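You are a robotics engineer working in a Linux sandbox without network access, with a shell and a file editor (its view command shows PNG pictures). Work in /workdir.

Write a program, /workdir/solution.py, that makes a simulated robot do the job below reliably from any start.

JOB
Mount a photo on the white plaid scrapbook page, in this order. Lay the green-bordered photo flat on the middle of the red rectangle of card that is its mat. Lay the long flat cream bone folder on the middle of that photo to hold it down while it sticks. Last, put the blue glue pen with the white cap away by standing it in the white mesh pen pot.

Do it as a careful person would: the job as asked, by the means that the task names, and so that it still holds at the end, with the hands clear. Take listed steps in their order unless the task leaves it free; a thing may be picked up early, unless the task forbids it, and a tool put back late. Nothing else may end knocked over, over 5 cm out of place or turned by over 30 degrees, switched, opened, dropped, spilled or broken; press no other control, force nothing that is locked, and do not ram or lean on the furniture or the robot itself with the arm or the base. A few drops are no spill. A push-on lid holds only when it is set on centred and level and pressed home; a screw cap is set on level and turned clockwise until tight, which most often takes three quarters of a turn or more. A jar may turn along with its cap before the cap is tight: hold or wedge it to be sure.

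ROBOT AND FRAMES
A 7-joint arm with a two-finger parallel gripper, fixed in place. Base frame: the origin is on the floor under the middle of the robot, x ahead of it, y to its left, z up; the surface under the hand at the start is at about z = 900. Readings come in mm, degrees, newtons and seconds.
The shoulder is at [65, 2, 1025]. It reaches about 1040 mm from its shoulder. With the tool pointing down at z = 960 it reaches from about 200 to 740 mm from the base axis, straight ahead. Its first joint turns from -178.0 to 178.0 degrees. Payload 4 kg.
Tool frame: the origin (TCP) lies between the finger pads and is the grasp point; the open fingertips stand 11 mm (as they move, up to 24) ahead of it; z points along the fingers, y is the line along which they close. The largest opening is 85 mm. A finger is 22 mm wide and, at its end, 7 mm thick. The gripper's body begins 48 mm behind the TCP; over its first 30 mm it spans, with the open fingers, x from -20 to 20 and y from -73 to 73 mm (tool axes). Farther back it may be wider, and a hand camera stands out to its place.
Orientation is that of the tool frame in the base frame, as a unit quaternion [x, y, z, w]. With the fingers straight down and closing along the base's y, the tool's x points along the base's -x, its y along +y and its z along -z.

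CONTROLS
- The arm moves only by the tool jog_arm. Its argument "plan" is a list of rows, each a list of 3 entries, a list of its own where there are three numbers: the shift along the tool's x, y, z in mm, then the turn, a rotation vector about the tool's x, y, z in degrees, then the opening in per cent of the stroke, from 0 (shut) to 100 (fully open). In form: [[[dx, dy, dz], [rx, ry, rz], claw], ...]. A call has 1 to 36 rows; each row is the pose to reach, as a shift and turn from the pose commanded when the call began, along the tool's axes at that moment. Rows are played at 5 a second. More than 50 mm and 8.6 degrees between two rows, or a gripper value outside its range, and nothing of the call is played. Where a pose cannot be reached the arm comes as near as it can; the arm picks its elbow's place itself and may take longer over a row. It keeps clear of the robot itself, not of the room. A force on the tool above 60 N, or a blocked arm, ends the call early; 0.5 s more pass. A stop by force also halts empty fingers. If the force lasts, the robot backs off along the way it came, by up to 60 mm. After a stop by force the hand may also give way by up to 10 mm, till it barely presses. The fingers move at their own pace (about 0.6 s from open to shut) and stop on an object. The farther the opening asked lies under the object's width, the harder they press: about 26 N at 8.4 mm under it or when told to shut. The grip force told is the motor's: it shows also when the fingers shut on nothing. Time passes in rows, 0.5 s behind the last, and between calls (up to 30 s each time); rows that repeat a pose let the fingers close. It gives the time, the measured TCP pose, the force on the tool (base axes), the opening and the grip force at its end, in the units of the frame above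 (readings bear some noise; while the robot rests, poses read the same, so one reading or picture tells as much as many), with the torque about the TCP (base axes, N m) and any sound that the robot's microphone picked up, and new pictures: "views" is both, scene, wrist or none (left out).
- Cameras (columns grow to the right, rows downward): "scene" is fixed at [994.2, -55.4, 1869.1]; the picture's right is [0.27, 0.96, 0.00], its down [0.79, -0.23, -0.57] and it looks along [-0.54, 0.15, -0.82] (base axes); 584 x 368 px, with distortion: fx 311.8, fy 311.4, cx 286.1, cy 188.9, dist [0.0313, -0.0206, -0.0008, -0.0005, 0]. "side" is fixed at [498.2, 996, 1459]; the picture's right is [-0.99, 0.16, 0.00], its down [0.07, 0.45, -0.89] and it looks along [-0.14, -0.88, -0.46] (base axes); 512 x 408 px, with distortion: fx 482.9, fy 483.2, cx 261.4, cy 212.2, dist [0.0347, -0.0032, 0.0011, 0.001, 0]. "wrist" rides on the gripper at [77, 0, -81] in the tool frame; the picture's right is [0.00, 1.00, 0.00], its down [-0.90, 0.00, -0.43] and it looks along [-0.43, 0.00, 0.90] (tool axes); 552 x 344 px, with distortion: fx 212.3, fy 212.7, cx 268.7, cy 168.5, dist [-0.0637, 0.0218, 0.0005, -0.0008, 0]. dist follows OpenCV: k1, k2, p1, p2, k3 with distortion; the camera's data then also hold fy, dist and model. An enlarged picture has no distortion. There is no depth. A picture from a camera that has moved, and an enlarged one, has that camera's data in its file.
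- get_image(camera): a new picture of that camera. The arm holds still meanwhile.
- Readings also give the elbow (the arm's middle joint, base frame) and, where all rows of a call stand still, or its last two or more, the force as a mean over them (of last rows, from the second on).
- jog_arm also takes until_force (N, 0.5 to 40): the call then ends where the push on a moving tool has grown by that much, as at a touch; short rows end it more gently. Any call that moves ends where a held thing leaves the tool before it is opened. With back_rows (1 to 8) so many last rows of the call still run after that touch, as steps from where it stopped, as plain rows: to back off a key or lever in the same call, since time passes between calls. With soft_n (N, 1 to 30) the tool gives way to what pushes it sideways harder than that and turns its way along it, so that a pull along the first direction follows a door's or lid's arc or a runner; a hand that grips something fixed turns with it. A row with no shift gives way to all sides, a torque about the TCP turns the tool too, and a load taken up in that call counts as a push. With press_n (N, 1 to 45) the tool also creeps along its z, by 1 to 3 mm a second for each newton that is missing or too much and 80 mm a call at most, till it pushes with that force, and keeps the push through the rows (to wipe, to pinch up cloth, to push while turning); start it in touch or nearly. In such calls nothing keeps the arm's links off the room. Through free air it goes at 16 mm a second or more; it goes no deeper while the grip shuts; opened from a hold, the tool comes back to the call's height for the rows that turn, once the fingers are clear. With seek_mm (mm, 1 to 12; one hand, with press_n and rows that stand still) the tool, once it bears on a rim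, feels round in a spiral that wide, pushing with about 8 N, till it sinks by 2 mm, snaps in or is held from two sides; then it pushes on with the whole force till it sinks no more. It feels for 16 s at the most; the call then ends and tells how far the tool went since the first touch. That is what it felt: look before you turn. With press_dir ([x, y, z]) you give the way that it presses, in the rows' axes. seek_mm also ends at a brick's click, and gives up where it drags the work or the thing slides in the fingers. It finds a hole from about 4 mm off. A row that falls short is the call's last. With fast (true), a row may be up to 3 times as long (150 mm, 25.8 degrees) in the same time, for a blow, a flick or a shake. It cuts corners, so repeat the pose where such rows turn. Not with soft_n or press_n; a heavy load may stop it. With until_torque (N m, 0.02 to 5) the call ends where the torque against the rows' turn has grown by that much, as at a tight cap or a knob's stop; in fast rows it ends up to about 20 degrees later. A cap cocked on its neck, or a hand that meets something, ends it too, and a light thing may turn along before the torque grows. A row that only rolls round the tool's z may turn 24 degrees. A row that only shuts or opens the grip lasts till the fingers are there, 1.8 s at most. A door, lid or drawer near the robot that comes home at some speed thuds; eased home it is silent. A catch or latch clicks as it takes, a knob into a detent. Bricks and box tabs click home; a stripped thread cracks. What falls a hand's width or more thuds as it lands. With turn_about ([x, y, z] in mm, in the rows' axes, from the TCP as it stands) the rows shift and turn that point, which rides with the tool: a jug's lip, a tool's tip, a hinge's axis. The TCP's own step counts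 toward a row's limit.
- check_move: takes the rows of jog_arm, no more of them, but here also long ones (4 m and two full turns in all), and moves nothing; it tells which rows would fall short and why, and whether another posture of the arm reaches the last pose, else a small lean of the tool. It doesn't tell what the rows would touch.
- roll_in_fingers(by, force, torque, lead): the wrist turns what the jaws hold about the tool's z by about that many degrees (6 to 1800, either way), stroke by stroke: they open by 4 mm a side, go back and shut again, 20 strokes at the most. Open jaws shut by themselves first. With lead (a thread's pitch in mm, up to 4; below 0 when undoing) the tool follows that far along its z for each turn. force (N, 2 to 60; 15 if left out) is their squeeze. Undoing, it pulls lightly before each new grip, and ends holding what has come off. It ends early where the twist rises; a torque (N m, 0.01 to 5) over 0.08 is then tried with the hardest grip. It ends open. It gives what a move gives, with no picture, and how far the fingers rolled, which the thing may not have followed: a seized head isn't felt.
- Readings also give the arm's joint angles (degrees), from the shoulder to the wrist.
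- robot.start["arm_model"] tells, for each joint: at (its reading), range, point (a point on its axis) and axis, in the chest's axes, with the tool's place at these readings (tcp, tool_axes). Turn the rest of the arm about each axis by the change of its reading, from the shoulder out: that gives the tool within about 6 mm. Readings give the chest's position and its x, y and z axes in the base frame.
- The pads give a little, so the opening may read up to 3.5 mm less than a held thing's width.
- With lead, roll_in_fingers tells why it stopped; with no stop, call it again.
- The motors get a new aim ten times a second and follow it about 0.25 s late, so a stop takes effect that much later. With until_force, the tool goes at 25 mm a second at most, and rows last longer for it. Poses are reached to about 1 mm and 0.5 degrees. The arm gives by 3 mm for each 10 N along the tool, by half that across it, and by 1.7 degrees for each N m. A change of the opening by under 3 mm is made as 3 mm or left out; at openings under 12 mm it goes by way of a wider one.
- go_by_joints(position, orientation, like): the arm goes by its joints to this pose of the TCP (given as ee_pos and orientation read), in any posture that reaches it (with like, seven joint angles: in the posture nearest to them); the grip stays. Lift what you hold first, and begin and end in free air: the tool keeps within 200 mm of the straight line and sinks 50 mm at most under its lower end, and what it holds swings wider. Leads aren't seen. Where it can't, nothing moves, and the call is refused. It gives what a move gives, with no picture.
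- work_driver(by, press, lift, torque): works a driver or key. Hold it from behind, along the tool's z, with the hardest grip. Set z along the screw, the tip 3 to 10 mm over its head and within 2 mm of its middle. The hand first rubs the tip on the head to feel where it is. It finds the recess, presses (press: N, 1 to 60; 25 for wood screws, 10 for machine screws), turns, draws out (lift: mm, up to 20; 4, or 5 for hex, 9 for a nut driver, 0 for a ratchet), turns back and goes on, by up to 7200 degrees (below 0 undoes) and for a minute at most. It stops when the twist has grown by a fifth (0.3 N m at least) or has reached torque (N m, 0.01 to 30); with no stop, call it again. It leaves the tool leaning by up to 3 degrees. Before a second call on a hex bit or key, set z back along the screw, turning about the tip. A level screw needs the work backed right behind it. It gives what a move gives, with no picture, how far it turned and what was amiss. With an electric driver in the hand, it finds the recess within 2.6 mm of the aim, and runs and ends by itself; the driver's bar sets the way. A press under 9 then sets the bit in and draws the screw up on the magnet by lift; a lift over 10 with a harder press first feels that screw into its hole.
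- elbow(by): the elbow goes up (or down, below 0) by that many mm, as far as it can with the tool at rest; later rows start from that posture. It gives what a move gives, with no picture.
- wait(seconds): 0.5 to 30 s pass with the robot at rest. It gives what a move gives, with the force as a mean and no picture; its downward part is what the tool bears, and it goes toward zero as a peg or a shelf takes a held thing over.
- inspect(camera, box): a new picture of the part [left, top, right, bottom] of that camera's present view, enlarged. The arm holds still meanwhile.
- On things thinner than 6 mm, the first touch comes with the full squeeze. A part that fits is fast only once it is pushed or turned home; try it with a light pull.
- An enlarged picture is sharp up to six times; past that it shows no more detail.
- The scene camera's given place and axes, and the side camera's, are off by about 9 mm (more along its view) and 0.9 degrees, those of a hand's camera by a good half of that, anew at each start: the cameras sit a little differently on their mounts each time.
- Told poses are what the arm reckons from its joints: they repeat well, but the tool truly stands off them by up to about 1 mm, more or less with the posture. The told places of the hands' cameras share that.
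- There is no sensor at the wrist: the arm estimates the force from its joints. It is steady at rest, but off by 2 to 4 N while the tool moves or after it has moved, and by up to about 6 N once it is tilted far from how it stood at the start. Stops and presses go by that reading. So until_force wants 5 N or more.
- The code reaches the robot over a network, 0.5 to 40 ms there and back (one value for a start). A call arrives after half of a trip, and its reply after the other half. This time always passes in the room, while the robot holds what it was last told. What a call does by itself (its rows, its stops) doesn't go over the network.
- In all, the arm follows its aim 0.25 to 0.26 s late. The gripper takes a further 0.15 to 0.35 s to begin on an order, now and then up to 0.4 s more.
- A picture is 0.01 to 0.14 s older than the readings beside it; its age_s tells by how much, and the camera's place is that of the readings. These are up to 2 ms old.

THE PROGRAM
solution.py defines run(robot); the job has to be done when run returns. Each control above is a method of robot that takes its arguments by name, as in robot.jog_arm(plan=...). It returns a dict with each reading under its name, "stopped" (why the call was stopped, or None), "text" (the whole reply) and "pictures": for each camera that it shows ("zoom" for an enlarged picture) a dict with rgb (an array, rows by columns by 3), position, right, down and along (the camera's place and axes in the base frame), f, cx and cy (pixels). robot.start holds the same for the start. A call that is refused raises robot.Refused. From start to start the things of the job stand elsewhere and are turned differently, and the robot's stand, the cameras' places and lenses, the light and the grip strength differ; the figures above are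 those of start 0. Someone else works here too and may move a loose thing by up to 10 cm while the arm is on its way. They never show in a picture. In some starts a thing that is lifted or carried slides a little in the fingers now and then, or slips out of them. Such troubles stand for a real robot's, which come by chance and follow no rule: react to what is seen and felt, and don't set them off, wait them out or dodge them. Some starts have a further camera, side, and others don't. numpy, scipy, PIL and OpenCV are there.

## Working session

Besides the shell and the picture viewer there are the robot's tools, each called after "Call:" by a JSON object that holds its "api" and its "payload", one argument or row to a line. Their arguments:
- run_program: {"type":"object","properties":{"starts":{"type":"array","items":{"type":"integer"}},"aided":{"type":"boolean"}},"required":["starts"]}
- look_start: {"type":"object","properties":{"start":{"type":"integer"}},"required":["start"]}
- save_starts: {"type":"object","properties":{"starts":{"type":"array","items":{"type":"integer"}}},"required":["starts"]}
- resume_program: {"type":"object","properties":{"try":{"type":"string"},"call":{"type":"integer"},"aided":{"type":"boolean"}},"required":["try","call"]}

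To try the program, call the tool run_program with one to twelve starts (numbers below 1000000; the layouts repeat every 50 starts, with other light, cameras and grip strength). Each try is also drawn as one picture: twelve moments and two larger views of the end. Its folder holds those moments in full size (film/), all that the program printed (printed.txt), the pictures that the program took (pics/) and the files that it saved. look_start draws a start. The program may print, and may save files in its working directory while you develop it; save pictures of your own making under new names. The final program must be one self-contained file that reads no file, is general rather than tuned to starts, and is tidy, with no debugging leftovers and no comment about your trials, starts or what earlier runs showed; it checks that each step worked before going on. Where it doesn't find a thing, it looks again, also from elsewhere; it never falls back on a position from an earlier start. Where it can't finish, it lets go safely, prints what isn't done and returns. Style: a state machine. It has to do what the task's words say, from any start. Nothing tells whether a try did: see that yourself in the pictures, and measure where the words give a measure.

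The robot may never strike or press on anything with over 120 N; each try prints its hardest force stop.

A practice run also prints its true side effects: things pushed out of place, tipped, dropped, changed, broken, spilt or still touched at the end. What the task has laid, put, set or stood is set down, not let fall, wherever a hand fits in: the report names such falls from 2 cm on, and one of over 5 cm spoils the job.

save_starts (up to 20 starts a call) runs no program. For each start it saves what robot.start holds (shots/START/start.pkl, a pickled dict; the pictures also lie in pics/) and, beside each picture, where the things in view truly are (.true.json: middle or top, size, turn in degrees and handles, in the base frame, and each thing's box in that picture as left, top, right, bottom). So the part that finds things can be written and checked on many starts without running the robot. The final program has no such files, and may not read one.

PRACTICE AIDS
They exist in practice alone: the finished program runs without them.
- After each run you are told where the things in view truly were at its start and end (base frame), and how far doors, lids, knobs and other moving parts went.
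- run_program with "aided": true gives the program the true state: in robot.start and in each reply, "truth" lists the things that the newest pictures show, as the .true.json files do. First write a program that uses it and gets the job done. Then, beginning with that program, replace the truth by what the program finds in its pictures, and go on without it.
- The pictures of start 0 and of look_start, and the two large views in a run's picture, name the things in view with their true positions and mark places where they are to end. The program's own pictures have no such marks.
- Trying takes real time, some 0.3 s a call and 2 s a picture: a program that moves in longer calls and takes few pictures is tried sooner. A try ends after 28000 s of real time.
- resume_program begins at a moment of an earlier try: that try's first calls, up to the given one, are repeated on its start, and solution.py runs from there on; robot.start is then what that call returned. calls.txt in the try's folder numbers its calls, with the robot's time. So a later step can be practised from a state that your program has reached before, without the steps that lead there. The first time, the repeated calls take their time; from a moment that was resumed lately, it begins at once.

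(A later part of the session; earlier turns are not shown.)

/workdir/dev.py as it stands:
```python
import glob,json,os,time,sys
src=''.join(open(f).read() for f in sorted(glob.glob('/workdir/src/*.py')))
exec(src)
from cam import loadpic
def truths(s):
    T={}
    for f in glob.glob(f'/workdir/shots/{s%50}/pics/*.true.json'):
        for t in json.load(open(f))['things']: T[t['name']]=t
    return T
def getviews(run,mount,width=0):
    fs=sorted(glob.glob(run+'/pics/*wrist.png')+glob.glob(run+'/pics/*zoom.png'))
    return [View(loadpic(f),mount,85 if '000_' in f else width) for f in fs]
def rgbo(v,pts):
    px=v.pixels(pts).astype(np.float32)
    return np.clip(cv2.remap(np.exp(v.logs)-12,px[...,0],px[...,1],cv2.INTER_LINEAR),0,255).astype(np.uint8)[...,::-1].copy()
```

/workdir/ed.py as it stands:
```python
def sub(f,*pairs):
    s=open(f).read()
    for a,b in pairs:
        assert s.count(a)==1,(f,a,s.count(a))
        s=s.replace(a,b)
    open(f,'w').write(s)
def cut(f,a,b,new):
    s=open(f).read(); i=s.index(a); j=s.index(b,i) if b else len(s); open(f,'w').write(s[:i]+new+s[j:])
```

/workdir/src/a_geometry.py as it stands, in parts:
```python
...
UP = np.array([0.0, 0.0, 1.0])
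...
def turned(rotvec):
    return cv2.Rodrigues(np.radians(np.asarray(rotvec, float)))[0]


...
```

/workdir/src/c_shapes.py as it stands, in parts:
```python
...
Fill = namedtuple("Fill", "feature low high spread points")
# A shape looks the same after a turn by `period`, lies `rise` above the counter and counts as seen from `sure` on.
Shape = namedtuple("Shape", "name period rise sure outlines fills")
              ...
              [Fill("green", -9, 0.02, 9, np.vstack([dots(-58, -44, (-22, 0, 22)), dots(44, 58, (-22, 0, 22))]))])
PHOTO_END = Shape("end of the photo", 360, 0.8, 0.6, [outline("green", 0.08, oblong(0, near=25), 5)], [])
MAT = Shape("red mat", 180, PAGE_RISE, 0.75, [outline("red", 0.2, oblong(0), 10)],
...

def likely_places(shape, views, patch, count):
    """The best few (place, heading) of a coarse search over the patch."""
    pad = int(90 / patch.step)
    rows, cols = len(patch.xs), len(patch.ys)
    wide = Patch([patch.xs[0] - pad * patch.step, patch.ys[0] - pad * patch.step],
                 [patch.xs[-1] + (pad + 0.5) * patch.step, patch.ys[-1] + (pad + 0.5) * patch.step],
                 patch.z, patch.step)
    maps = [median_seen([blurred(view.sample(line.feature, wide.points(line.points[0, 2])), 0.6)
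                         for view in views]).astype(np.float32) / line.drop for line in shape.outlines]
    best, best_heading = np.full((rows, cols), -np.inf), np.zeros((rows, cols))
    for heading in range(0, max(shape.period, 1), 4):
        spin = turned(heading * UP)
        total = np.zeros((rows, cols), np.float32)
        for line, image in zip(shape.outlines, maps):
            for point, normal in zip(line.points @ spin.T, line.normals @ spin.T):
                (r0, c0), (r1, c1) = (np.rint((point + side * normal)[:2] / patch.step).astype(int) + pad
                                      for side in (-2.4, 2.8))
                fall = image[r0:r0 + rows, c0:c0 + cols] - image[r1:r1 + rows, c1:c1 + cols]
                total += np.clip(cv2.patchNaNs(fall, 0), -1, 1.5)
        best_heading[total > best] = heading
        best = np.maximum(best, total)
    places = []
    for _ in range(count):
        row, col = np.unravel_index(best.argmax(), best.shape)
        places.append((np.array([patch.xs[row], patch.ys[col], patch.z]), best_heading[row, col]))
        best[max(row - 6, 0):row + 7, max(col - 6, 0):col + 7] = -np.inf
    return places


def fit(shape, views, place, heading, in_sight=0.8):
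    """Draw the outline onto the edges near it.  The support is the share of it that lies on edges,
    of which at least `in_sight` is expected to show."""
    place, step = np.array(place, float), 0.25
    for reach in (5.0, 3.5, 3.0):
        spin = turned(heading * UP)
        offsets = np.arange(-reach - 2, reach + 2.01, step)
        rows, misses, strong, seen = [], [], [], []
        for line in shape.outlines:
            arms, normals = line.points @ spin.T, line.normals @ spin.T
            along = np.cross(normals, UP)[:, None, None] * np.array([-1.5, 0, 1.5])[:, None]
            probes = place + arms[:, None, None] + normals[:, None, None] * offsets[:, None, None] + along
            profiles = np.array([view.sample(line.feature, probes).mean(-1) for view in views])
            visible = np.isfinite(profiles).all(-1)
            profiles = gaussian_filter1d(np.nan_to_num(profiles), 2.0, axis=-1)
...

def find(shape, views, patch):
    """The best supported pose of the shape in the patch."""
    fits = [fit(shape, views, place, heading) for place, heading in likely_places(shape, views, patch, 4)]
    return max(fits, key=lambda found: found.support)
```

```bash
cd /workdir && cut -c1-210 runs/011_start6/log.txt | sed -n 120,260p; cat runs/011_start6/printed.txt
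```

```text
  #68 go_by t157 [363.3, 299.1, 1090.0] F [1.4, 0.6, 1.6] w 85.0 q [46, 9, 0, 89, 3, 72, -21]  
  #69 get_image
     find bone folder 1 [367.1, 301.1, 900.0] 26.2 s1.00 err 1.1 0.1 0.2
     find pen pot 1 [341.6, 497.0, 900.0] -0.0 s0.84 err -0.4 1.0 -0.0
  #70 jog_a2 t159 [363.3, 298.9, 1090.2] F [1.4, 0.5, 1.8] w 42.0 q [46, 8, 0, 89, 3, 72, -21]  
  #71 jog_a3 t160 [364.3, 300.0, 998.0] F [0.2, 0.8, 2.1] w 42.0 q [46, 12, 0, 102, 4, 55, -23]  
  #72 get_image
     find bone folder 1 [374.5, 303.9, 900.0] 26.1 s0.83 err 8.5 2.9 0.1
     find pen pot 1 [341.2, 498.5, 900.0] 0.0 s0.47 err -0.8 2.5 -0.0
  #73 jog_a5 t162 [380.5, 305.6, 931.0] F [0.1, 2.2, 2.2] w 42.0 q [45, 19, 0, 107, 5, 44, -23]  
  #74 jog_a11 t164 [380.4, 306.6, 924.1] F [-0.8, 2.4, 2.8] w 42.0 q [45, 20, 0, 107, 5, 43, -23] stopped in row 9: the force on the tool changed by as much as was asked; the commanded pose now lies on the row'
  #75 jog_a1 t165 [380.5, 306.5, 926.1] F [-0.3, 2.9, 1.1] w 42.0 q [45, 19, 0, 107, 5, 43, -23]  
  #76 get_image
     confirm bone folder [367.0, 300.2, 900.0] 26.2 s0.94 err 1.0 -0.8 0.2
  #77 jog_a2 t167 [380.5, 306.6, 926.1] F [-0.1, 3.0, 1.2] w 20.6 q [45, 19, 0, 107, 5, 43, -23]  
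LAY_FOLDER
     truth moved bone folder [366.0, 300.0, 903.0] -> [602.0, 195.0, 906.0] -44.0 0
  #78 jog_a28 t171 [636.2, 159.9, 966.5] F [1.3, 0.7, 2.9] w 0.0 q [30, 41, 21, 62, -4, 74, -68] stopped in row 20: the held thing left the tool; the commanded pose is now the measured one 
  EXC Setback('stopped in row 20: the held thing left the tool; the commanded pose is now the measured one')
  #79 jog_a2 t173 [636.2, 159.9, 966.4] F [1.2, 0.5, 3.0] w 30.1 q [30, 41, 21, 62, -4, 74, -68]  
  #80 jog_a5 t174 [635.7, 159.7, 1091.0] F [1.7, 2.0, 1.0] w 30.1 q [28, 40, 22, 41, -4, 96, -67]  
CHECK_FOLDER
  #81 jog_a2 t176 [635.8, 159.7, 1090.1] F [2.1, 1.7, 1.9] w 85.0 q [28, 40, 22, 41, -4, 96, -67]  
  #82 go_by t180 [588.3, 147.1, 1090.0] F [0.9, 0.4, 1.8] w 85.0 q [17, 14, 1, 86, 0, 53, 0]  
  #83 get_image
     find bone folder 1 [603.4, 194.3, 900.0] -43.8 s1.00 err 1.4 -0.7 0.2
     find photo 1 [705.8, 75.5, 900.3] 93.9 s0.79 err 1.8 -1.5 -0.2
PICK_FOLDER
  #84 go_by t188 [595.4, 202.3, 1090.3] F [0.2, 0.4, 1.3] w 85.0 q [28, 32, 0, 55, 13, 87, -71]  
  #85 get_image
     find bone folder 1 [602.5, 194.7, 900.0] -43.9 s1.00 err 0.5 -0.3 0.1
     find pen pot 1 [466.0, 372.3, 900.0] -0.0 s0.20 err 124.0 -123.7 -0.0
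  #86 jog_a2 t190 [595.4, 202.2, 1090.2] F [0.1, 0.4, 1.3] w 42.0 q [28, 32, 0, 55, 13, 87, -71]  
  #87 jog_a3 t191 [596.2, 200.9, 997.1] F [0.3, 0.3, 4.0] w 42.3 q [28, 34, 1, 69, 14, 71, -75]  
  #88 get_image
     find bone folder 1 [601.9, 195.0, 900.0] -43.9 s0.85 err -0.1 -0.0 0.1
     find pen pot 1 [466.3, 364.5, 900.0] 0.0 s0.00 err 124.3 -131.5 -0.0
  #89 jog_a5 t193 [605.6, 191.2, 931.9] F [-0.6, 1.2, 1.1] w 42.3 q [27, 38, 2, 75, 14, 62, -76]  
  #90 jog_a11 t195 [605.5, 191.7, 927.3] F [-1.4, 1.1, 2.2] w 42.0 q [27, 38, 2, 75, 14, 61, -77] stopped in row 8: the force on the tool changed by as much as was asked; the commanded pose now lies on the row'
  #91 jog_a1 t196 [605.4, 191.6, 929.4] F [-0.8, 0.3, 1.3] w 42.3 q [27, 38, 2, 75, 14, 61, -76]  
  #92 get_image
     confirm bone folder [601.2, 195.7, 900.0] -44.0 s0.61 err -0.8 0.7 0.0
  #93 jog_a2 t198 [605.4, 191.6, 929.5] F [-0.8, 0.4, 1.4] w 21.3 q [27, 38, 2, 75, 14, 61, -76]  
LAY_FOLDER
     truth moved bone folder [602.0, 195.0, 906.0] -> [706.0, 75.0, 918.0] -87.0 3
  #94 jog_a16 t201 [706.1, 70.8, 942.0] F [0.5, 0.4, 3.2] w 21.3 q [16, 55, 12, 39, 5, 87, -96]  
     truth moved bone folder [706.0, 75.0, 918.0] -> [706.0, 76.0, 907.0] -86.0 1
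  #95 jog_a17 t204 [706.6, 71.0, 930.6] F [0.9, 1.0, 3.2] w 21.3 q [16, 55, 12, 41, 5, 85, -96] stopped in row 13: the force on the tool changed by as much as was asked; the commanded pose now lies on the row's
  #96 jog_a2 t206 [706.6, 71.1, 930.2] F [0.9, 1.6, 2.7] w 42.0 q [17, 55, 12, 40, 5, 86, -96]  
  #97 jog_a7 t208 [703.0, 85.9, 1056.2] F [0.6, 1.0, 2.1] w 42.0 q [14, 62, 16, 2, 0, 117, -92]  
  EXC Setback('the arm fell short of its goal')
  #98 jog_a2 t209 [701.7, 85.8, 1063.2] F [1.1, 0.7, 3.2] w 42.0 q [14, 61, 16, 1, 0, 117, -92]  
CHECK_FOLDER
  #99 jog_a2 t210 [700.2, 85.9, 1068.1] F [1.5, 0.3, 2.3] w 42.0 q [14, 61, 16, 1, 0, 117, -92]  
  EXC Setback('the arm fell short of its goal')
  #100 jog_a1 t211 [699.1, 85.4, 1073.1] F [0.5, 1.0, 1.8] w 42.0 q [14, 61, 16, 1, 0, 118, -92]  
CHECK_FOLDER
  #101 jog_a1 t212 [698.8, 85.7, 1074.9] F [1.0, 1.2, 1.6] w 42.0 q [14, 60, 16, 1, 0, 118, -92]  
  EXC Setback('the arm fell short of its goal')
  #102 jog_a1 t213 [698.3, 85.5, 1076.8] F [0.5, 0.9, 1.0] w 42.0 q [14, 60, 16, 1, 0, 118, -92]  
CHECK_FOLDER
  #103 jog_a1 t214 [698.3, 85.5, 1076.7] F [0.6, 0.8, 0.9] w 42.0 q [14, 60, 16, 1, 0, 118, -92]  
  EXC Setback('the arm fell short of its goal')
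  #104 jog_a1 t215 [697.9, 85.4, 1077.8] F [0.4, 0.7, 1.1] w 42.0 q [14, 60, 16, 1, 0, 118, -92]  
CHECK_FOLDER
  #105 jog_a1 t215 [697.9, 85.4, 1077.7] F [0.3, 0.8, 1.2] w 42.0 q [14, 60, 16, 1, 0, 118, -92]  
  EXC Setback('the arm fell short of its goal')
  #106 jog_a1 t216 [698.0, 85.4, 1079.0] F [0.5, 0.5, 1.2] w 42.0 q [14, 60, 16, 1, 0, 118, -92]  
CHECK_FOLDER
  #107 jog_a1 t217 [697.9, 85.4, 1079.4] F [0.2, 0.8, 1.0] w 42.0 q [14, 60, 16, 1, 0, 118, -92]  
  EXC Setback('the arm fell short of its goal')
  #108 jog_a1 t218 [698.1, 85.0, 1080.3] F [-0.2, 0.5, 1.0] w 42.0 q [14, 60, 16, 1, 0, 118, -92]  
CHECK_FOLDER
  #109 jog_a2 t219 [697.9, 85.2, 1080.3] F [-0.2, 0.7, 1.0] w 85.0 q [14, 60, 16, 1, 0, 118, -92]  
  #110 go_by t225 [656.0, 69.4, 1090.3] F [1.5, 1.7, 2.3] w 85.0 q [5, 22, -2, 76, 1, 56, 0]  
  #111 get_image
     find bone folder 1 [706.5, 74.4, 900.3] -85.9 s0.93 err 0.5 -1.6 0.1
     find photo 1 [704.4, 76.7, 900.3] 93.4 s0.84 err 0.4 -0.3 0.2
FIND_PEN
  #112 go_by t227 [640.9, -229.9, 1089.1] F [1.6, 0.2, 3.0] w 85.0 q [-21, 25, 0, 70, 0, 58, 0]  
  #113 get_image
     find glue pen 1 [686.0, -246.9, 908.0] 6.1 s1.00 err -1.4 -0.5 0.1
  #114 go_by t231 [274.1, -126.1, 1130.1] F [1.8, 2.5, 2.7] w 85.0 q [-30, -9, 0, 99, 0, 89, -59]  
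  #115 get_image
  #116 go_by t234 [374.5, 24.2, 1149.4] F [-1.0, 0.8, -0.4] w 85.0 q [-9, 0, -13, 86, 0, 92, -4]  
  #117 get_image
  #118 go_by t238 [393.8, 404.0, 1150.0] F [0.6, 1.9, 1.7] w 85.0 q [50, 31, 0, 44, 0, 104, -20]  
  #119 get_image
     find pen pot 1 [341.4, 496.0, 900.0] 0.0 s0.96 err -0.6 -0.0 -0.0
PICK_PEN
  #120 go_by t242 [670.9, -248.7, 1090.5] F [1.2, 1.4, 1.0] w 85.0 q [-24, 47, 0, 26, -5, 97, 29]  
  #121 get_image
     find glue pen 1 [685.8, -247.2, 908.0] 5.9 s1.00 err -1.7 -0.8 -0.1
     find pen pot 1 [211.4, 366.0, 900.0] 0.0 s0.00 err -130.6 -130.0 -0.0
  #122 jog_a2 t244 [670.7, -248.4, 1089.8] F [1.2, 1.2, 1.4] w 36.4 q [-24, 47, 0, 27, -5, 96, 30]  
  #123 jog_a3 t245 [670.0, -249.1, 1001.1] F [0.0, -0.1, 1.1] w 36.4 q [-24, 45, 0, 47, -5, 78, 31]  
  #124 get_image
     find glue pen 1 [685.2, -247.7, 908.0] 5.6 s0.97 err -2.3 -1.3 -0.4
     find pen pot 1 [211.4, 366.0, 900.0] 0.0 s0.00 err -130.6 -130.0 -0.0
  #125 jog_a5 t247 [679.9, -247.7, 933.0] F [-0.1, 1.7, 1.9] w 36.4 q [-23, 48, 0, 53, -5, 69, 31]  
  #126 jog_a11 t249 [679.6, -248.0, 927.4] F [-0.7, 1.2, 2.7] w 36.4 q [-24, 48, 0, 54, -5, 68, 31] stopped in row 9: the force on the tool changed by as much as was asked; the commanded pose now lies on the ro
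  #127 jog_a1 t250 [679.6, -247.9, 928.3] F [-0.4, 1.1, 1.9] w 36.4 q [-23, 48, 0, 54, -5, 68, 31]  
  #128 get_image
     confirm glue pen [683.4, -248.5, 908.0] 6.3 s0.89 err -4.1 -2.1 0.3
  #129 jog_a2 t252 [679.6, -247.9, 929.0] F [0.0, 0.9, 2.3] w 13.6 q [-23, 48, 0, 54, -5, 68, 31]  
REST_PEN
     truth moved glue pen [682.0, -248.0, 909.0] -> [382.0, -103.0, 920.0] 0.0 90
  #130 jog_a28 t258 [382.0, -105.1, 939.4] F [0.5, 1.6, 0.6] w 13.6 q [-45, 16, -24, 111, -2, 57, 113]  
     truth moved glue pen [382.0, -103.0, 920.0] -> [382.0, -103.0, 907.0] 0.0 90
  #131 jog_a17 t261 [382.2, -105.2, 926.5] F [0.7, 0.2, 1.9] w 13.6 q [-45, 17, -24, 112, -2, 54, 113] stopped in row 12: the force on the tool changed by as much as was asked; the commanded pose now lies on th
  #132 jog_a2 t262 [382.2, -105.2, 926.5] F [1.0, 0.5, 0.7] w 36.4 q [-45, 17, -24, 112, -2, 54, 113]  
  #133 jog_a7 t264 [381.1, -115.5, 1089.5] F [0.1, 1.1, 0.1] w 36.4 q [-47, 8, -23, 91, -5, 85, 115]  
FIND_PEN
  #134 jog_a2 t266 [381.1, -115.5, 1089.4] F [0.1, 1.1, 0.0] w 85.0 q [-47, 8, -23, 91, -5, 85, 115]  
  #135 go_by t272 [334.3, -85.4, 1090.0] F [0.6, 0.2, 3.9] w 85.0 q [-17, -21, 0, 119, 0, 56, 0]  
  #136 get_image
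     find glue pen 1 [382.2, -98.4, 906.7] 90.3 s1.00 err 0.2 -0.9 0.3
TAKE_CAP
  #137 go_by t280 [381.8, 4.3, 1090.0] F [-0.6, -0.6, 4.0] w 85.0 q [33, 14, -1, 99, 36, 95, -130]  
  #138 get_image
     find glue pen 1 [382.4, -99.8, 906.7] 90.4 s0.97 err 0.4 -2.3 0.4
     find pen pot 1 [211.4, 366.0, 900.0] 0.0 s0.00 err -130.6 -130.0 -0.0
  #139 jog_a2 t281 [381.8, 4.2, 1090.1] F [-0.5, -0.7, 4.1] w 35.7 q [33, 14, -1, 99, 36, 95, -130]  
  #140 jog_a4 t283 [381.6, 4.8, 980.7] F [0.3, -0.6, 3.8] w 35.7 q [34, 22, -1, 110, 36, 79, -142]  
  #141 get_image
     find glue pen 1 [381.9, -101.8, 906.7] 90.1 s0.95 err -0.1 -4.3 0.1
     find pen pot 1 [211.4, 366.0, 900.0] 0.0 s0.00 err -130.6 -130.0 -0.0
  #142 jog_a5 t285 [381.4, -40.8, 932.7] F [-0.4, -0.6, 4.7] w 35.7 q [29, 25, 1, 117, 41, 68, -145]  
  #143 jog_a11 t287 [381.2, -40.3, 924.2] F [0.1, -1.2, 7.4] w 35.7 q [30, 26, 1, 118, 41, 66, -146] stopped in row 8: the force on the tool changed by as much as was asked; the commanded pose now lies on the r
  #144 jog_a1 t288 [381.3, -40.5, 925.8] F [-0.1, -0.8, 6.0] w 35.7 q [30, 26, 1, 118, 41, 67, -146]  
  #145 get_image
     confirm glue pen [381.6, -100.9, 906.7] 90.0 s0.92 err -0.4 -3.4 -0.0
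  #146 jog_a2 t289 [381.2, -40.5, 925.8] F [-0.2, -0.9, 6.2] w 14.0 q [30, 26, 1, 118, 41, 67, -146]  
STAND_PEN
     truth moved glue pen [382.0, -103.0, 907.0] -> [382.0, -103.0, 1041.0] 1.0 90
  #147 jog_a6 t291 [381.3, -40.3, 1060.7] F [1.0, -0.4, 4.9] w 14.0 q [30, 12, 1, 106, 37, 86, -129]  
     truth moved glue pen [382.0, -103.0, 1041.0] -> [399.0, 441.0, 1083.0] 1.0 30
  #148 jog_a25 t297 [398.6, 456.8, 1146.7] F [0.2, -0.7, 0.5] w 14.0 q [42, 28, -10, 52, -3, 87, -141]  
  #149 get_image
     find pen pot 1 [341.9, 496.0, 900.0] -0.0 s0.88 err -0.1 0.0 -0.0
     truth moved glue pen [399.0, 441.0, 1083.0] -> [342.0, 477.0, 1089.0] -1.0 7
SLIDE_PHOTO: stopped in row 3: the held thing left the tool; the commanded pose is now the measured one
LAY_PHOTO: the arm fell short of its goal
The hand can't get clear: the arm fell short of its goal
CHECK_PHOTO: the arm fell short of its goal
The hand can't get clear: the arm fell short of its goal
LAY_FOLDER: stopped in row 20: the held thing left the tool; the commanded pose is now the measured one
LAY_FOLDER: the arm fell short of its goal
The hand can't get clear: the arm fell short of its goal
CHECK_FOLDER: the arm fell short of its goal
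The hand can't get clear: the arm fell short of its goal
CHECK_FOLDER: the arm fell short of its goal
The hand can't get clear: the arm fell short of its goal
CHECK_FOLDER: the arm fell short of its goal
The hand can't get clear: the arm fell short of its goal
CHECK_FOLDER: the arm fell short of its goal
The hand can't get clear: the arm fell short of its goal
CHECK_FOLDER: the arm fell short of its goal
The hand can't get clear: the arm fell short of its goal
All done.
```

```bash
cd /workdir && cut -c1-200 runs/011_start8/log.txt | awk '/PICK_FOLDER/{f=1} f' | head -60; cat runs/011_start8/printed.txt
```

```text
PICK_FOLDER
  #40 go_by t100 [225.6, 196.0, 1089.6] F [-0.2, 0.5, 2.8] w 85.2 q [36, -5, -1, 104, -9, 84, 110]  
  #41 get_image
     find bone folder 1 [223.6, 196.8, 900.0] 147.4 s1.00 err 0.6 -0.2 0.4
     find pen pot 1 [269.2, 424.4, 900.0] -0.0 s0.71 err 2.2 2.4 -0.0
  #42 jog_a2 t102 [225.8, 196.0, 1089.6] F [-0.2, 0.4, 2.6] w 42.5 q [36, -5, -1, 104, -9, 84, 110]  
  #43 jog_a3 t103 [226.0, 196.3, 997.9] F [0.0, 1.2, 1.7] w 42.5 q [36, -1, -1, 118, -10, 66, 113]  
  #44 get_image
     find bone folder 1 [224.4, 196.8, 900.0] 147.4 s0.98 err 1.4 -0.2 0.4
     find pen pot 1 [267.8, 420.5, 900.0] 0.0 s0.36 err 0.8 -1.5 -0.0
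  #45 jog_a5 t105 [218.1, 200.0, 932.7] F [-0.5, 1.6, 0.8] w 42.5 q [36, 4, -3, 127, -11, 52, 114]  
  #46 jog_a11 t107 [218.9, 200.5, 923.7] F [1.4, 0.9, 1.7] w 42.5 q [36, 5, -3, 128, -11, 50, 115] stopped in row 8: the force on the tool changed by as much as was asked; the commanded pose now lies 
  #47 jog_a1 t108 [218.8, 200.3, 925.8] F [0.0, 1.3, 1.3] w 42.5 q [36, 4, -3, 127, -11, 50, 115]  
  #48 get_image
     confirm bone folder [224.6, 197.0, 900.0] 147.5 s0.97 err 1.6 0.0 0.5
  #49 jog_a2 t110 [218.8, 200.3, 925.8] F [-0.3, 1.5, 1.3] w 21.2 q [36, 4, -3, 127, -11, 50, 115]  
LAY_FOLDER
     truth moved bone folder [223.0, 197.0, 903.0] -> [687.0, 48.0, 918.0] 26.0 0
  #50 jog_a29 t116 [692.3, 50.1, 941.0] F [0.6, -0.7, 1.6] w 21.2 q [15, 43, 26, 65, -24, 67, 37]  
     truth moved bone folder [687.0, 48.0, 918.0] -> [687.0, 48.0, 907.0] 26.0 0
  #51 jog_a17 t119 [692.3, 50.3, 929.7] F [0.4, 0.8, 1.4] w 21.2 q [15, 44, 25, 66, -24, 65, 37] stopped in row 13: the force on the tool changed by as much as was asked; the commanded pose now lies o
  #52 jog_a2 t120 [692.3, 50.3, 929.6] F [0.5, 0.8, 0.8] w 42.0 q [15, 44, 25, 66, -24, 65, 37]  
  #53 jog_a7 t122 [682.6, 45.0, 1089.1] F [0.5, 0.6, 0.3] w 42.0 q [11, 39, 26, 44, -21, 90, 31]  
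CHECK_FOLDER
  #54 jog_a2 t124 [682.6, 44.8, 1089.5] F [-0.3, 1.1, 1.4] w 85.2 q [11, 39, 26, 44, -21, 90, 31]  
  #55 go_by t126 [635.9, 40.4, 1090.5] F [0.6, -0.7, -0.9] w 84.8 q [4, 18, 0, 80, 0, 55, 0]  
  #56 get_image
     find bone folder 1 [669.7, 38.2, 903.7] -154.6 s0.79 err -17.3 -9.8 179.4
     find photo 1 [685.8, 43.0, 903.7] 26.0 s0.81 err 0.8 -1.0 0.1
PICK_FOLDER
  #57 go_by t130 [666.7, 36.6, 1090.0] F [-0.7, 0.8, 0.4] w 85.2 q [0, 35, -2, 49, -3, 85, 23]  
  #58 get_image
     find bone folder 1 [688.3, 48.0, 903.7] 25.8 s0.95 err 1.3 0.0 -0.2
     find pen pot 1 [384.5, 321.3, 900.0] 0.0 s0.13 err 117.5 -100.7 -0.0
PICK_FOLDER
  #59 go_by t131 [685.3, 47.0, 1089.4] F [0.8, -0.3, 1.1] w 84.8 q [1, 39, -1, 42, -2, 89, 22]  
  #60 get_image
     find bone folder 1 [688.3, 47.7, 903.7] 25.8 s0.95 err 1.3 -0.3 -0.2
     find pen pot 1 [386.9, 340.1, 900.0] 0.0 s0.10 err 119.9 -81.9 0.0
  #61 jog_a2 t133 [685.0, 46.4, 1090.2] F [0.0, -0.4, 1.2] w 42.5 q [1, 39, -2, 42, -2, 88, 22]  
  #62 jog_a3 t134 [685.8, 46.8, 1001.9] F [-1.4, -0.6, 0.8] w 42.5 q [1, 39, -2, 58, -2, 72, 23]  
  #63 get_image
     find bone folder 1 [687.4, 47.5, 903.7] 25.8 s0.98 err 0.4 -0.5 -0.2
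     find pen pot 1 [397.8, 295.6, 900.0] 0.0 s0.00 err 130.8 -126.4 -0.0
  #64 jog_a5 t136 [692.7, 50.5, 935.3] F [-0.4, 0.3, 2.2] w 42.5 q [2, 42, 0, 64, -3, 63, 24]  
  #65 jog_a11 t138 [693.6, 50.3, 927.6] F [-0.6, 0.8, 2.3] w 42.5 q [2, 43, 0, 65, -3, 62, 24] stopped in row 10: the force on the tool changed by as much as was asked; the commanded pose now lies on 
  #66 jog_a1 t139 [693.1, 50.5, 929.3] F [0.2, 1.0, 1.3] w 42.5 q [2, 43, 0, 65, -3, 62, 24]  
  #67 get_image
     confirm bone folder [687.6, 47.2, 903.7] 25.9 s0.34 err 0.6 -0.8 -0.1
  EXC Setback('the bone folder is no longer where it was')
  #68 jog_a7 t141 [693.0, 50.6, 1089.5] F [-0.2, 0.8, 0.2] w 42.5 q [2, 41, 0, 39, -3, 90, 22]  
PICK_FOLDER
  #69 jog_a2 t142 [693.0, 50.6, 1089.7] F [-1.5, 0.9, 0.9] w 85.2 q [2, 41, 0, 39, -3, 90, 22]  
  #70 go_by t143 [684.6, 45.9, 1089.9] F [0.5, 1.3, 1.3] w 85.2 q [1, 39, 0, 42, -3, 89, 23]  
  #71 get_image
     find bone folder 1 [688.2, 47.6, 903.7] 25.7 s0.95 err 1.2 -0.4 -0.3
     find pen pot 1 [385.7, 339.6, 900.0] -0.0 s0.08 err 118.7 -82.4 -0.0
  #72 jog_a2 t145 [684.5, 45.9, 1090.0] F [0.3, 1.6, 1.1] w 42.0 q [1, 39, 0, 42, -3, 89, 23]  
  #73 jog_a3 t147 [683.9, 46.2, 1002.5] F [0.8, 1.1, 0.7] w 42.0 q [1, 39, -1, 59, -3, 72, 24]  
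  #74 get_image
PICK_FOLDER: the bone folder is no longer where it was
PICK_FOLDER: the bone folder is no longer where it was
PICK_FOLDER: the bone folder is no longer where it was
PICK_FOLDER: the bone folder is no longer where it was
PICK_FOLDER: the bone folder is no longer where it was
PICK_FOLDER: the bone folder is no longer where it was
Not done: the bone folder on the middle of the photo; the glue pen standing in the pot
```

```bash
cd /workdir && cut -c1-200 runs/011_start5/log.txt | awk '/FIND_PEN/{f=1} f' | head -120; cat runs/011_start5/printed.txt
```

```text
FIND_PEN
  #58 go_by t130 [690.5, -230.4, 1089.7] F [-0.5, 1.0, 1.1] w 85.1 q [-19, 32, 1, 59, -1, 63, 1]  
  #59 get_image
     find glue pen 1 [735.7, -246.2, 908.0] 6.1 s1.00 err -1.8 0.2 0.1
  #60 go_by t134 [274.6, -126.3, 1130.2] F [0.2, -1.8, 0.7] w 85.1 q [-26, -9, 3, 99, 0, 89, -60]  
  #61 get_image
  #62 go_by t137 [374.9, 24.1, 1150.6] F [-2.2, -2.5, -0.3] w 85.1 q [-6, 0, -10, 86, 0, 92, -4]  
  #63 get_image
  #64 go_by t140 [394.1, 404.4, 1149.5] F [-1.4, -1.0, -0.9] w 85.1 q [49, 31, -2, 44, 1, 104, -20]  
  #65 get_image
     find pen pot 1 [429.8, 332.6, 900.0] 0.0 s0.98 err -1.2 -1.4 -0.0
PICK_PEN
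  #66 go_by t145 [705.5, -249.8, 1090.1] F [-1.0, -0.3, 1.8] w 85.1 q [-25, 43, 0, 36, -11, 82, 32]  
  #67 get_image
     find glue pen 1 [735.1, -246.4, 908.0] 6.0 s1.00 err -2.4 0.0 0.0
     find pen pot 1 [299.8, 202.6, 900.0] 0.0 s0.00 err -131.2 -131.4 -0.0
  #68 jog_a2 t147 [705.6, -249.3, 1090.1] F [-0.9, -0.4, 1.9] w 36.3 q [-25, 43, 0, 36, -11, 82, 32]  
  #69 jog_a3 t148 [706.3, -249.8, 998.1] F [-1.5, -1.4, -0.2] w 36.3 q [-25, 43, 0, 54, -11, 65, 35]  
  #70 get_image
     find glue pen 1 [734.9, -246.6, 908.0] 5.8 s0.97 err -2.5 -0.2 -0.2
     find pen pot 1 [299.8, 202.6, 900.0] 0.0 s0.00 err -131.2 -131.4 -0.0
  #71 jog_a5 t150 [724.7, -246.9, 934.2] F [-2.7, 0.1, 0.2] w 36.3 q [-24, 48, 0, 56, -11, 58, 35]  
  #72 jog_a11 t152 [725.7, -247.6, 927.5] F [-3.1, 2.4, 4.2] w 36.3 q [-24, 48, 0, 57, -11, 57, 35] stopped in row 8: the force on the tool changed by as much as was asked; the commanded pose now lies
  #73 jog_a1 t153 [725.2, -247.5, 929.9] F [-3.1, 1.0, 0.6] w 36.3 q [-24, 48, 0, 57, -11, 57, 35]  
  #74 get_image
     confirm glue pen [733.7, -246.7, 908.0] 5.0 s0.93 err -3.8 -0.3 -1.0
  #75 jog_a2 t154 [725.5, -247.6, 929.1] F [-2.3, -0.2, 0.3] w 13.6 q [-24, 48, 0, 57, -11, 57, 35]  
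REST_PEN
     truth moved glue pen [732.0, -247.0, 909.0] -> [411.0, -103.0, 919.0] -1.0 90
  #76 jog_a28 t160 [410.7, -109.0, 939.6] F [-2.8, 2.3, 1.1] w 13.2 q [-51, 24, -27, 103, -7, 63, 119]  
     truth moved glue pen [411.0, -103.0, 919.0] -> [411.0, -103.0, 907.0] -1.0 90
  #77 jog_a17 t163 [411.1, -109.0, 927.1] F [-4.4, 0.2, 1.8] w 13.2 q [-51, 25, -27, 104, -7, 60, 119] stopped in row 11: the force on the tool changed by as much as was asked; the commanded pose now 
  #78 jog_a2 t164 [411.1, -109.0, 927.1] F [-4.7, 0.4, 1.5] w 36.1 q [-51, 25, -27, 104, -7, 60, 119]  
  #79 jog_a7 t166 [410.9, -129.4, 1090.1] F [-3.1, -2.0, -0.6] w 36.1 q [-54, 17, -27, 83, -9, 90, 117]  
FIND_PEN
  #80 jog_a2 t168 [410.9, -129.3, 1089.9] F [-3.2, -2.1, -0.4] w 85.1 q [-54, 17, -27, 83, -9, 90, 117]  
  #81 go_by_joints REFUSED it found no way there; nothing moved
  #82 jog_a25 t175 [362.6, -86.6, 1089.8] F [-2.2, 0.4, 0.7] w 85.1 q [-20, -17, -2, 117, -2, 55, 2]  
  #83 get_image
     find glue pen 1 [410.5, -98.2, 906.7] 89.6 s1.00 err -0.6 -0.7 0.6
TAKE_CAP
  #84 go_by t183 [411.1, 4.9, 1089.9] F [0.0, -2.7, -0.8] w 85.1 q [32, 17, 0, 94, 36, 95, -128]  
  #85 get_image
     find glue pen 1 [410.4, -99.8, 906.7] 89.6 s0.97 err -0.7 -2.3 0.6
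     find pen pot 1 [299.8, 202.6, 900.0] 0.0 s0.00 err -131.2 -131.4 -0.0
  #86 jog_a2 t184 [411.0, 4.9, 1090.0] F [-0.1, -2.6, -0.8] w 36.3 q [32, 17, 0, 94, 36, 95, -128]  
  #87 jog_a4 t186 [411.4, 4.5, 980.8] F [0.1, -3.6, 1.1] w 36.3 q [33, 25, 1, 105, 36, 80, -139]  
  #88 get_image
     find glue pen 1 [410.1, -100.4, 906.7] 89.6 s0.95 err -1.0 -2.9 0.6
     find pen pot 1 [299.8, 202.6, 900.0] 0.0 s0.00 err -131.2 -131.4 -0.0
  #89 jog_a5 t188 [410.9, -40.0, 932.7] F [-1.0, -2.0, 1.8] w 36.3 q [29, 27, 3, 113, 41, 68, -142]  
  #90 jog_a11 t190 [410.7, -39.5, 923.9] F [0.2, -1.9, 0.2] w 36.3 q [29, 28, 3, 113, 41, 67, -143] stopped in row 10: the force on the tool changed by as much as was asked; the commanded pose now lie
  #91 jog_a1 t191 [410.6, -39.8, 925.5] F [-0.2, -1.7, -0.7] w 36.3 q [29, 28, 3, 113, 41, 67, -143]  
  #92 get_image
     confirm glue pen [410.0, -100.0, 906.7] 89.8 s0.97 err -1.1 -2.5 0.8
  #93 jog_a2 t192 [410.5, -39.7, 925.6] F [-0.1, -1.6, -0.4] w 13.6 q [29, 28, 3, 113, 41, 67, -142]  
STAND_PEN
     truth moved glue pen [411.0, -103.0, 907.0] -> [411.0, -102.0, 1041.0] 0.0 90
  #94 jog_a6 t194 [410.2, -39.0, 1060.4] F [-0.5, 0.0, -1.1] w 13.6 q [29, 16, 3, 102, 38, 86, -127]  
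     truth moved glue pen [411.0, -102.0, 1041.0] -> [491.0, 277.0, 1084.0] 12.0 31
  #95 jog_a24 t199 [490.7, 292.9, 1148.1] F [-2.9, -0.8, -1.4] w 13.6 q [24, 23, -3, 59, -11, 89, -118]  
  #96 get_image
     find pen pot 1 [429.8, 335.1, 900.0] 0.0 s0.88 err -1.2 1.1 0.0
     truth moved glue pen [491.0, 277.0, 1084.0] -> [430.0, 317.0, 1089.0] 13.0 7
  #97 jog_a6 t201 [429.1, 290.2, 1148.9] F [-2.0, -1.2, -2.8] w 13.6 q [0, 10, -7, 98, -54, 71, -79]  
     truth moved glue pen [430.0, 317.0, 1089.0] -> [430.0, 317.0, 1045.0] 13.0 7
  #98 jog_a34 t204 [428.9, 290.9, 1105.1] F [-1.5, -0.1, -0.4] w 13.6 q [0, 12, -7, 104, -56, 66, -73] stopped in row 13: the force on the tool changed by as much as was asked; the commanded pose now 
  EXC Setback("the pen didn't come down on the pot's floor")
     truth moved glue pen [430.0, 317.0, 1045.0] -> [429.0, 317.0, 965.0] 13.0 7
  #99 jog_a36 t209 [428.6, 291.0, 1025.2] F [0.1, -0.4, 2.8] w 13.6 q [0, 19, -8, 112, -61, 58, -59] stopped in row 22: the force on the tool changed by as much as was asked; the commanded pose now li
     truth moved glue pen [429.0, 317.0, 965.0] -> [425.0, 312.0, 964.0] 13.0 12
  #100 jog_a2 t210 [428.6, 291.0, 1025.2] F [0.2, -0.4, 2.2] w 29.9 q [0, 19, -8, 112, -61, 58, -59]  
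  #101 jog_a3 t212 [428.2, 290.4, 1090.5] F [-1.7, 0.0, -0.8] w 29.9 q [0, 13, -7, 106, -56, 65, -70]  
CHECK_PEN
  #102 jog_a2 t213 [428.3, 290.4, 1089.9] F [-2.3, -0.1, -1.2] w 85.1 q [0, 13, -7, 106, -57, 65, -70]  
  #103 go_by t218 [288.9, 296.1, 1090.4] F [-2.1, -0.9, -1.4] w 85.1 q [49, -8, -2, 111, 0, 52, 0]  
  #104 get_image
     find pen pot 1 [431.1, 333.7, 900.0] -0.0 s0.53 err 0.1 -0.3 -0.0
  #105 go_by t220 [450.9, 393.3, 1089.7] F [-3.4, 1.8, -0.1] w 85.1 q [45, 15, 0, 85, 0, 54, 0]  
  #106 get_image
     find pen pot 1 [429.5, 332.6, 900.0] 0.0 s0.84 err -1.5 -1.4 0.0
STAND_PEN: the pen didn't come down on the pot's floor
All done.
```

```bash
cd /workdir && cat mont.py ds.py t7.py ed.py | head -120; ls runs/011_start8/pics/*.png | tr '\n' ' '
```

```text
import sys,cv2,numpy as np
def mont(files,out,cols=2,scale=1.0):
    ims=[cv2.imread(f) for f in files]
    ims=[cv2.resize(i,None,fx=scale,fy=scale,interpolation=cv2.INTER_CUBIC if scale>1 else cv2.INTER_AREA) for i in ims]
    h=max(i.shape[0] for i in ims); w=max(i.shape[1] for i in ims)
    rows=(len(ims)+cols-1)//cols
    M=np.zeros((rows*h,cols*w,3),np.uint8)
    for k,i in enumerate(ims):
        M[k//cols*h:k//cols*h+i.shape[0],k%cols*w:k%cols*w+i.shape[1]]=i
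        cv2.putText(M,files[k][-32:],(k%cols*w+3,k//cols*h+12),0,0.4,(0,255,255),1)
    cv2.imwrite(out,M)
if __name__=='__main__':
    mont(sys.argv[4:],sys.argv[1],int(sys.argv[2]),float(sys.argv[3]))
from dev import *
import re
SH={s.name:s for s in (PHOTO,MAT,FOLDER,PEN,POT)}
def load_run(d,mount):
    fs=sorted(glob.glob(d+'/pics/*wrist.png')+glob.glob(d+'/pics/*zoom.png'))[1:]
    V=[];obs=[];w=85;st=''
    for l in open(d+'/log.txt'):
        if l[0]!=' ': st=l.strip()
        m=re.search(r' w ([\d.]+) q',l)
        if m: w=float(m[1])
        if re.match(r'  #\d+ (get_image|inspect)',l):
            v=View(loadpic(fs[len(V)]),mount,w); v.state=st; v.width=w; v.file=fs[len(V)]; V.append(v)
        m=re.match(r'     find (.*) (\d+) (\[.*\]) (\S+) s(\S+) err (\S+) (\S+) (\S+)',l)
        if m and m[2]=='1':
            p=np.array(eval(m[3])); p[:2]-=[float(m[6]),float(m[7])]
            obs.append((len(V)-1,m[1],p,float(m[4])-float(m[8])))
    return V,obs
def runs(*tags):
    for tag in tags:
        for d in sorted(glob.glob(f'runs/{tag}_start*')):
            m=np.zeros(6); V,obs=load_run(d,m)
            if os.path.exists(d+'/mount.npy'): m[:]=np.load(d+'/mount.npy')
            else: m[:]=calibrate(V[:5],900); np.save(d+'/mount.npy',m)
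            yield d,V,obs
def overlay(v,shape,place,heading,half=None,out=220):
    im=np.clip(np.exp(v.logs)-12,0,255).astype(np.uint8)[...,::-1]
    pts=np.vstack([place+l.points@turned(heading*UP).T for l in shape.outlines]); px=v.pixels(pts)
    c=(px.min(0)+px.max(0))/2; h=(px.max(0)-px.min(0)).max()*0.65
    k=out/(2*h); M=np.array([[k,0,out/2-k*c[0]],[0,k,out/2-k*c[1]]])
    o=cv2.warpAffine(np.ascontiguousarray(im),M,(out,out),flags=cv2.INTER_CUBIC)
    for p in px*k+M[:,2]: cv2.circle(o,(int(round(p[0])),int(round(p[1]))),1,(255,0,255),-1)
    return o
def sheet(ims,cols=7,f='v/a.png'):
    ims=list(ims); ims+=[np.zeros_like(ims[0])]*(-len(ims)%cols)
    cv2.imwrite(f,np.vstack([np.hstack(ims[i:i+cols]) for i in range(0,len(ims),cols)]))
def label(o,t): cv2.putText(o,t,(2,12),0,0.42,(0,255,255),1); return o
def seen_share(v,shape,place,heading):
    pts=np.vstack([place+l.points@turned(heading*UP).T for l in shape.outlines]); return np.isfinite(v.sample('light',pts)).mean()
from ds import *
np.set_printoptions(linewidth=200,precision=2,suppress=True)
def evaluate(S,data,false_every=3):
    tr=[];fa=[];er=[]
    for d,V,obs in data:
        for k,(i,n,p,h) in enumerate(o for o in obs if o[1]==S.name):
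            z=900+{'photo':.3+3.4*(p[0]>600),'red mat':3.4,'bone folder':3.7*(p[0]>600),'glue pen':6.7+2*(p[0]>600),'pen pot':0}[n]
            p=at_height(p,z)
            if seen_share(V[i],S,p,h)<0.75: continue
            f=fit(S,[V[i]],p+[1.5,-1,0],h+1); tr.append(f.support); er.append(np.linalg.norm(f.place-p))
        p0=[o for o in obs if o[1]==S.name]
        for j in range(0,len(V),false_every):
            v=V[j]; c=v.told_place+v.told_axes[:,2]*((900-v.told_place[2])/min(v.told_axes[2,2],-.5))
            P=Patch(c[:2]-170,c[:2]+170,900+S.rise,2.0)
            for pl,h in likely_places(S,[v],P,4):
                f=fit(S,[v],pl,h)
                if all(np.linalg.norm((f.place-o[2])[:2])>45 for o in p0): fa.append((round(f.support,2),d[5:],j,f.place[:2].round().tolist()))
    fa.sort(reverse=True)
    print(S.name,len(tr),'true',np.percentile(tr,[0,10,50]),'err',np.percentile(er,[50,100]),'false',fa[:3])
if __name__=='__main__':
    data=list(runs('009','010'))[:5]
    evaluate(POT,data)
    evaluate(POT._replace(outlines=[outline("grey",0.07,ring(41.7),20,z=96),outline("grey",0.08,ring(42.2),20,z=6.)]),data)
    evaluate(POT._replace(outlines=[outline("grey",0.07,ring(41.7),20,z=96),outline("blue",0.04,ring(42.4),20,z=6.)]),data)
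    evaluate(PHOTO,data,6)
    evaluate(PHOTO._replace(outlines=[outline("green",0.08,oblong(0),14),outline("green",0.06,oblong(4.3),14,inward=True)]),data,6)
    evaluate(PHOTO._replace(outlines=[outline("green",0.08,oblong(0),14),outline("light",0.1,oblong(6.5),14,inward=True)]),data,6)
def sub(f,*pairs):
    s=open(f).read()
    for a,b in pairs:
        assert s.count(a)==1,(f,a,s.count(a))
        s=s.replace(a,b)
    open(f,'w').write(s)
def cut(f,a,b,new):
    s=open(f).read(); i=s.index(a); j=s.index(b,i) if b else len(s); open(f,'w').write(s[:i]+new+s[j:])
runs/011_start8/pics/000_scene.png runs/011_start8/pics/000_side.png runs/011_start8/pics/000_wrist.png runs/011_start8/pics/003_wrist.png runs/011_start8/pics/005_wrist.png runs/011_start8/pics/008_wrist.png runs/011_start8/pics/010_wrist.png runs/011_start8/pics/013_wrist.png runs/011_start8/pics/016_wrist.png runs/011_start8/pics/018_wrist.png runs/011_start8/pics/023_wrist.png runs/011_start8/pics/027_wrist.png runs/011_start8/pics/031_wrist.png runs/011_start8/pics/040_wrist.png runs/011_start8/pics/042_wrist.png runs/011_start8/pics/043_zoom.png runs/011_start8/pics/051_wrist.png runs/011_start8/pics/054_wrist.png runs/011_start8/pics/057_wrist.png runs/011_start8/pics/062_wrist.png runs/011_start8/pics/072_wrist.png runs/011_start8/pics/075_wrist.png runs/011_start8/pics/077_wrist.png runs/011_start8/pics/080_wrist.png runs/011_start8/pics/085_wrist.png runs/011_start8/pics/089_wrist.png runs/011_start8/pics/093_wrist.png runs/011_start8/pics/097_wrist.png runs/011_start8/pics/102_wrist.png runs/011_start8/pics/105_wrist.png runs/011_start8/pics/110_wrist.png runs/011_start8/pics/114_wrist.png runs/011_start8/pics/117_wrist.png runs/011_start8/pics/122_wrist.png runs/011_start8/pics/126_wrist.png runs/011_start8/pics/130_wrist.png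 runs/011_start8/pics/134_wrist.png runs/011_start8/pics/139_wrist.png runs/011_start8/pics/142_wrist.png runs/011_start8/pics/146_wrist.png 
```

```bash
cd /workdir && python mont.py v/a.png 2 1.0 runs/011_start6/pics/060_zoom.png runs/011_start6/pics/059_wrist.png runs/011_start6/pics/092_wrist.png runs/011_start8/pics/085_wrist.png runs/011_start8/pics/072_wrist.png runs/011_start8/pics/080_wrist.png; python -c "
import cv2;print(cv2.imread('v/a.png').shape)"
```

```text
(1041, 1104, 3)
```

View /workdir/v/a.png

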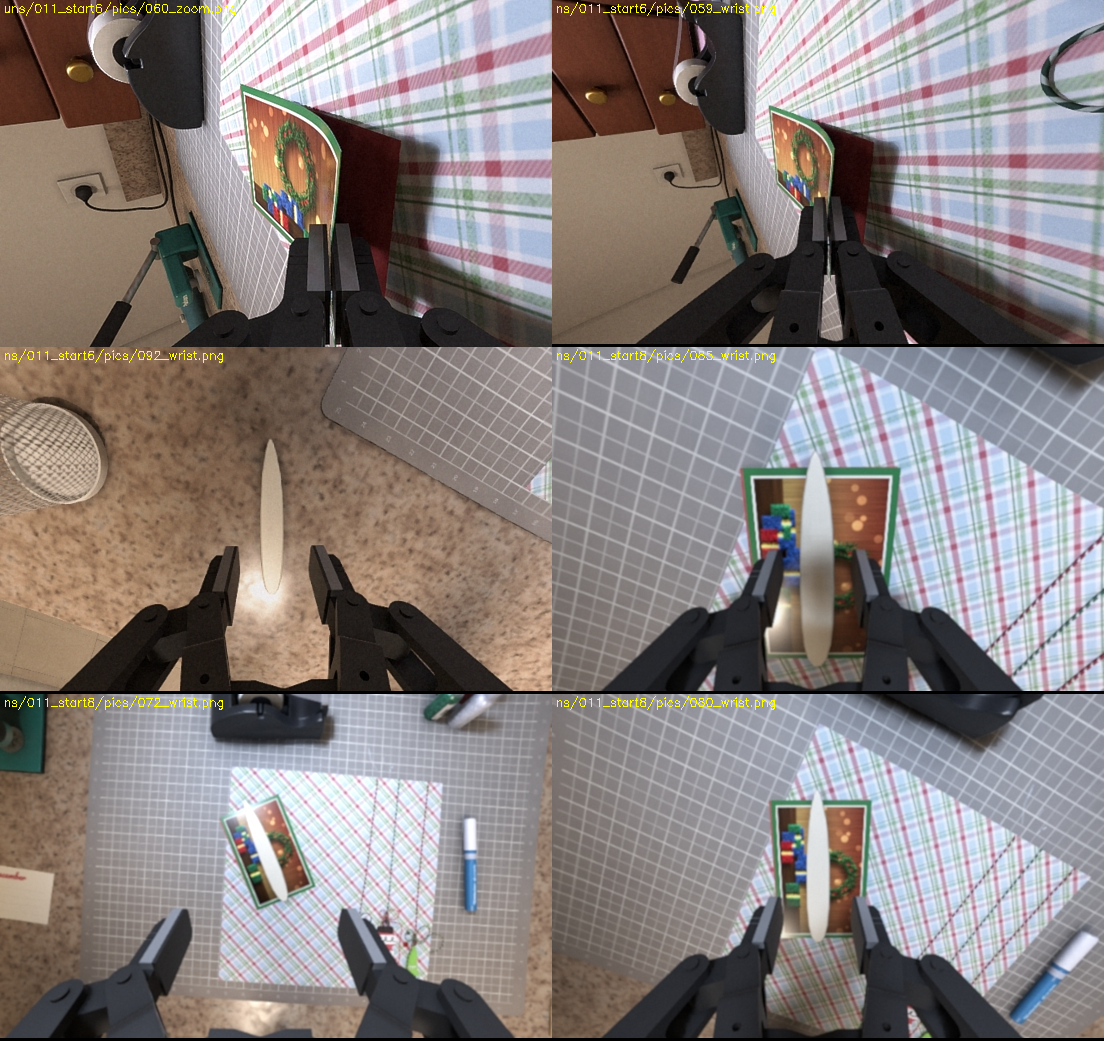

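```bash
cd /workdir
python - <<'E'
from ed import *
sub('src/c_shapes.py',
('''def likely_places(shape, views, patch, count):
    """The best few (place, heading) of a coarse search over the patch."""
''','''def likely_places(shape, views, patch, heading_ranges, count=4):
    """For each range of headings, the best few (place, heading) of a coarse search over the patch."""
'''))
cut('src/c_shapes.py','    best, best_heading = np.full','def fit(','''    places = []
    for headings in heading_ranges:
        best, best_heading = np.full((rows, cols), -np.inf), np.zeros((rows, cols))
        for heading in headings:
            spin = turned(heading * UP)
            total = np.zeros((rows, cols), np.float32)
            for line, image in zip(shape.outlines, maps):
                for point, normal in zip(line.points @ spin.T, line.normals @ spin.T):
                    (r0, c0), (r1, c1) = (np.rint((point + side * normal)[:2] / patch.step).astype(int) + pad
                                          for side in (-2.4, 2.8))
                    fall = image[r0:r0 + rows, c0:c0 + cols] - image[r1:r1 + rows, c1:c1 + cols]
                    total += np.clip(cv2.patchNaNs(fall, 0), -1, 1.5)
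            best_heading[total > best] = heading
            best = np.maximum(best, total)
        for _ in range(count):
            row, col = np.unravel_index(best.argmax(), best.shape)
            places.append((np.array([patch.xs[row], patch.ys[col], patch.z]), best_heading[row, col]))
            best[max(row - 6, 0):row + 7, max(col - 6, 0):col + 7] = -np.inf
    return places


''')
cut('src/c_shapes.py','def find(','','''def find(shape, views, patch, expected=None):
    """The best supported pose of the shape in the patch; `expected` is a (place, heading) that is tried too."""
    middle = expected[1] if expected else 0.0
    headings = middle + np.arange(-shape.period / 2, shape.period / 2 + 1, 4)
    guesses = likely_places(shape, views, patch, np.array_split(headings, 1 + shape.period // 181))
    fits = [fit(shape, views, *guess) for guess in guesses + ([expected] if expected else [])]
    return max(fits, key=lambda found: found.support)
''')
sub('src/c_shapes.py',
('PHOTO_END = Shape("end of the photo", 360,','PHOTO_END = Shape("end of the photo", 48,'),
('# A shape looks the same after a turn by `period`, lies','# A shape is sought over `period` of turn, lies'))
E
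grep -n "period" src/*.py
```

```text
src/a_geometry.py:43:def wrap(angle, period=360.0):
src/a_geometry.py:44:    return (angle + period / 2) % period - period / 2
src/c_shapes.py:9:# A shape is sought over `period` of turn, lies `rise` above the counter and counts as seen from `sure` on.
src/c_shapes.py:10:Shape = namedtuple("Shape", "name period rise sure outlines fills")
src/c_shapes.py:160:    headings = middle + np.arange(-shape.period / 2, shape.period / 2 + 1, 4)
src/c_shapes.py:161:    guesses = likely_places(shape, views, patch, np.array_split(headings, 1 + shape.period // 181))
src/f_scene.py:79:        self[shape] = lying(found.place, heading + (wrap(found.heading - heading, shape.period) if shape.period else 0))
```

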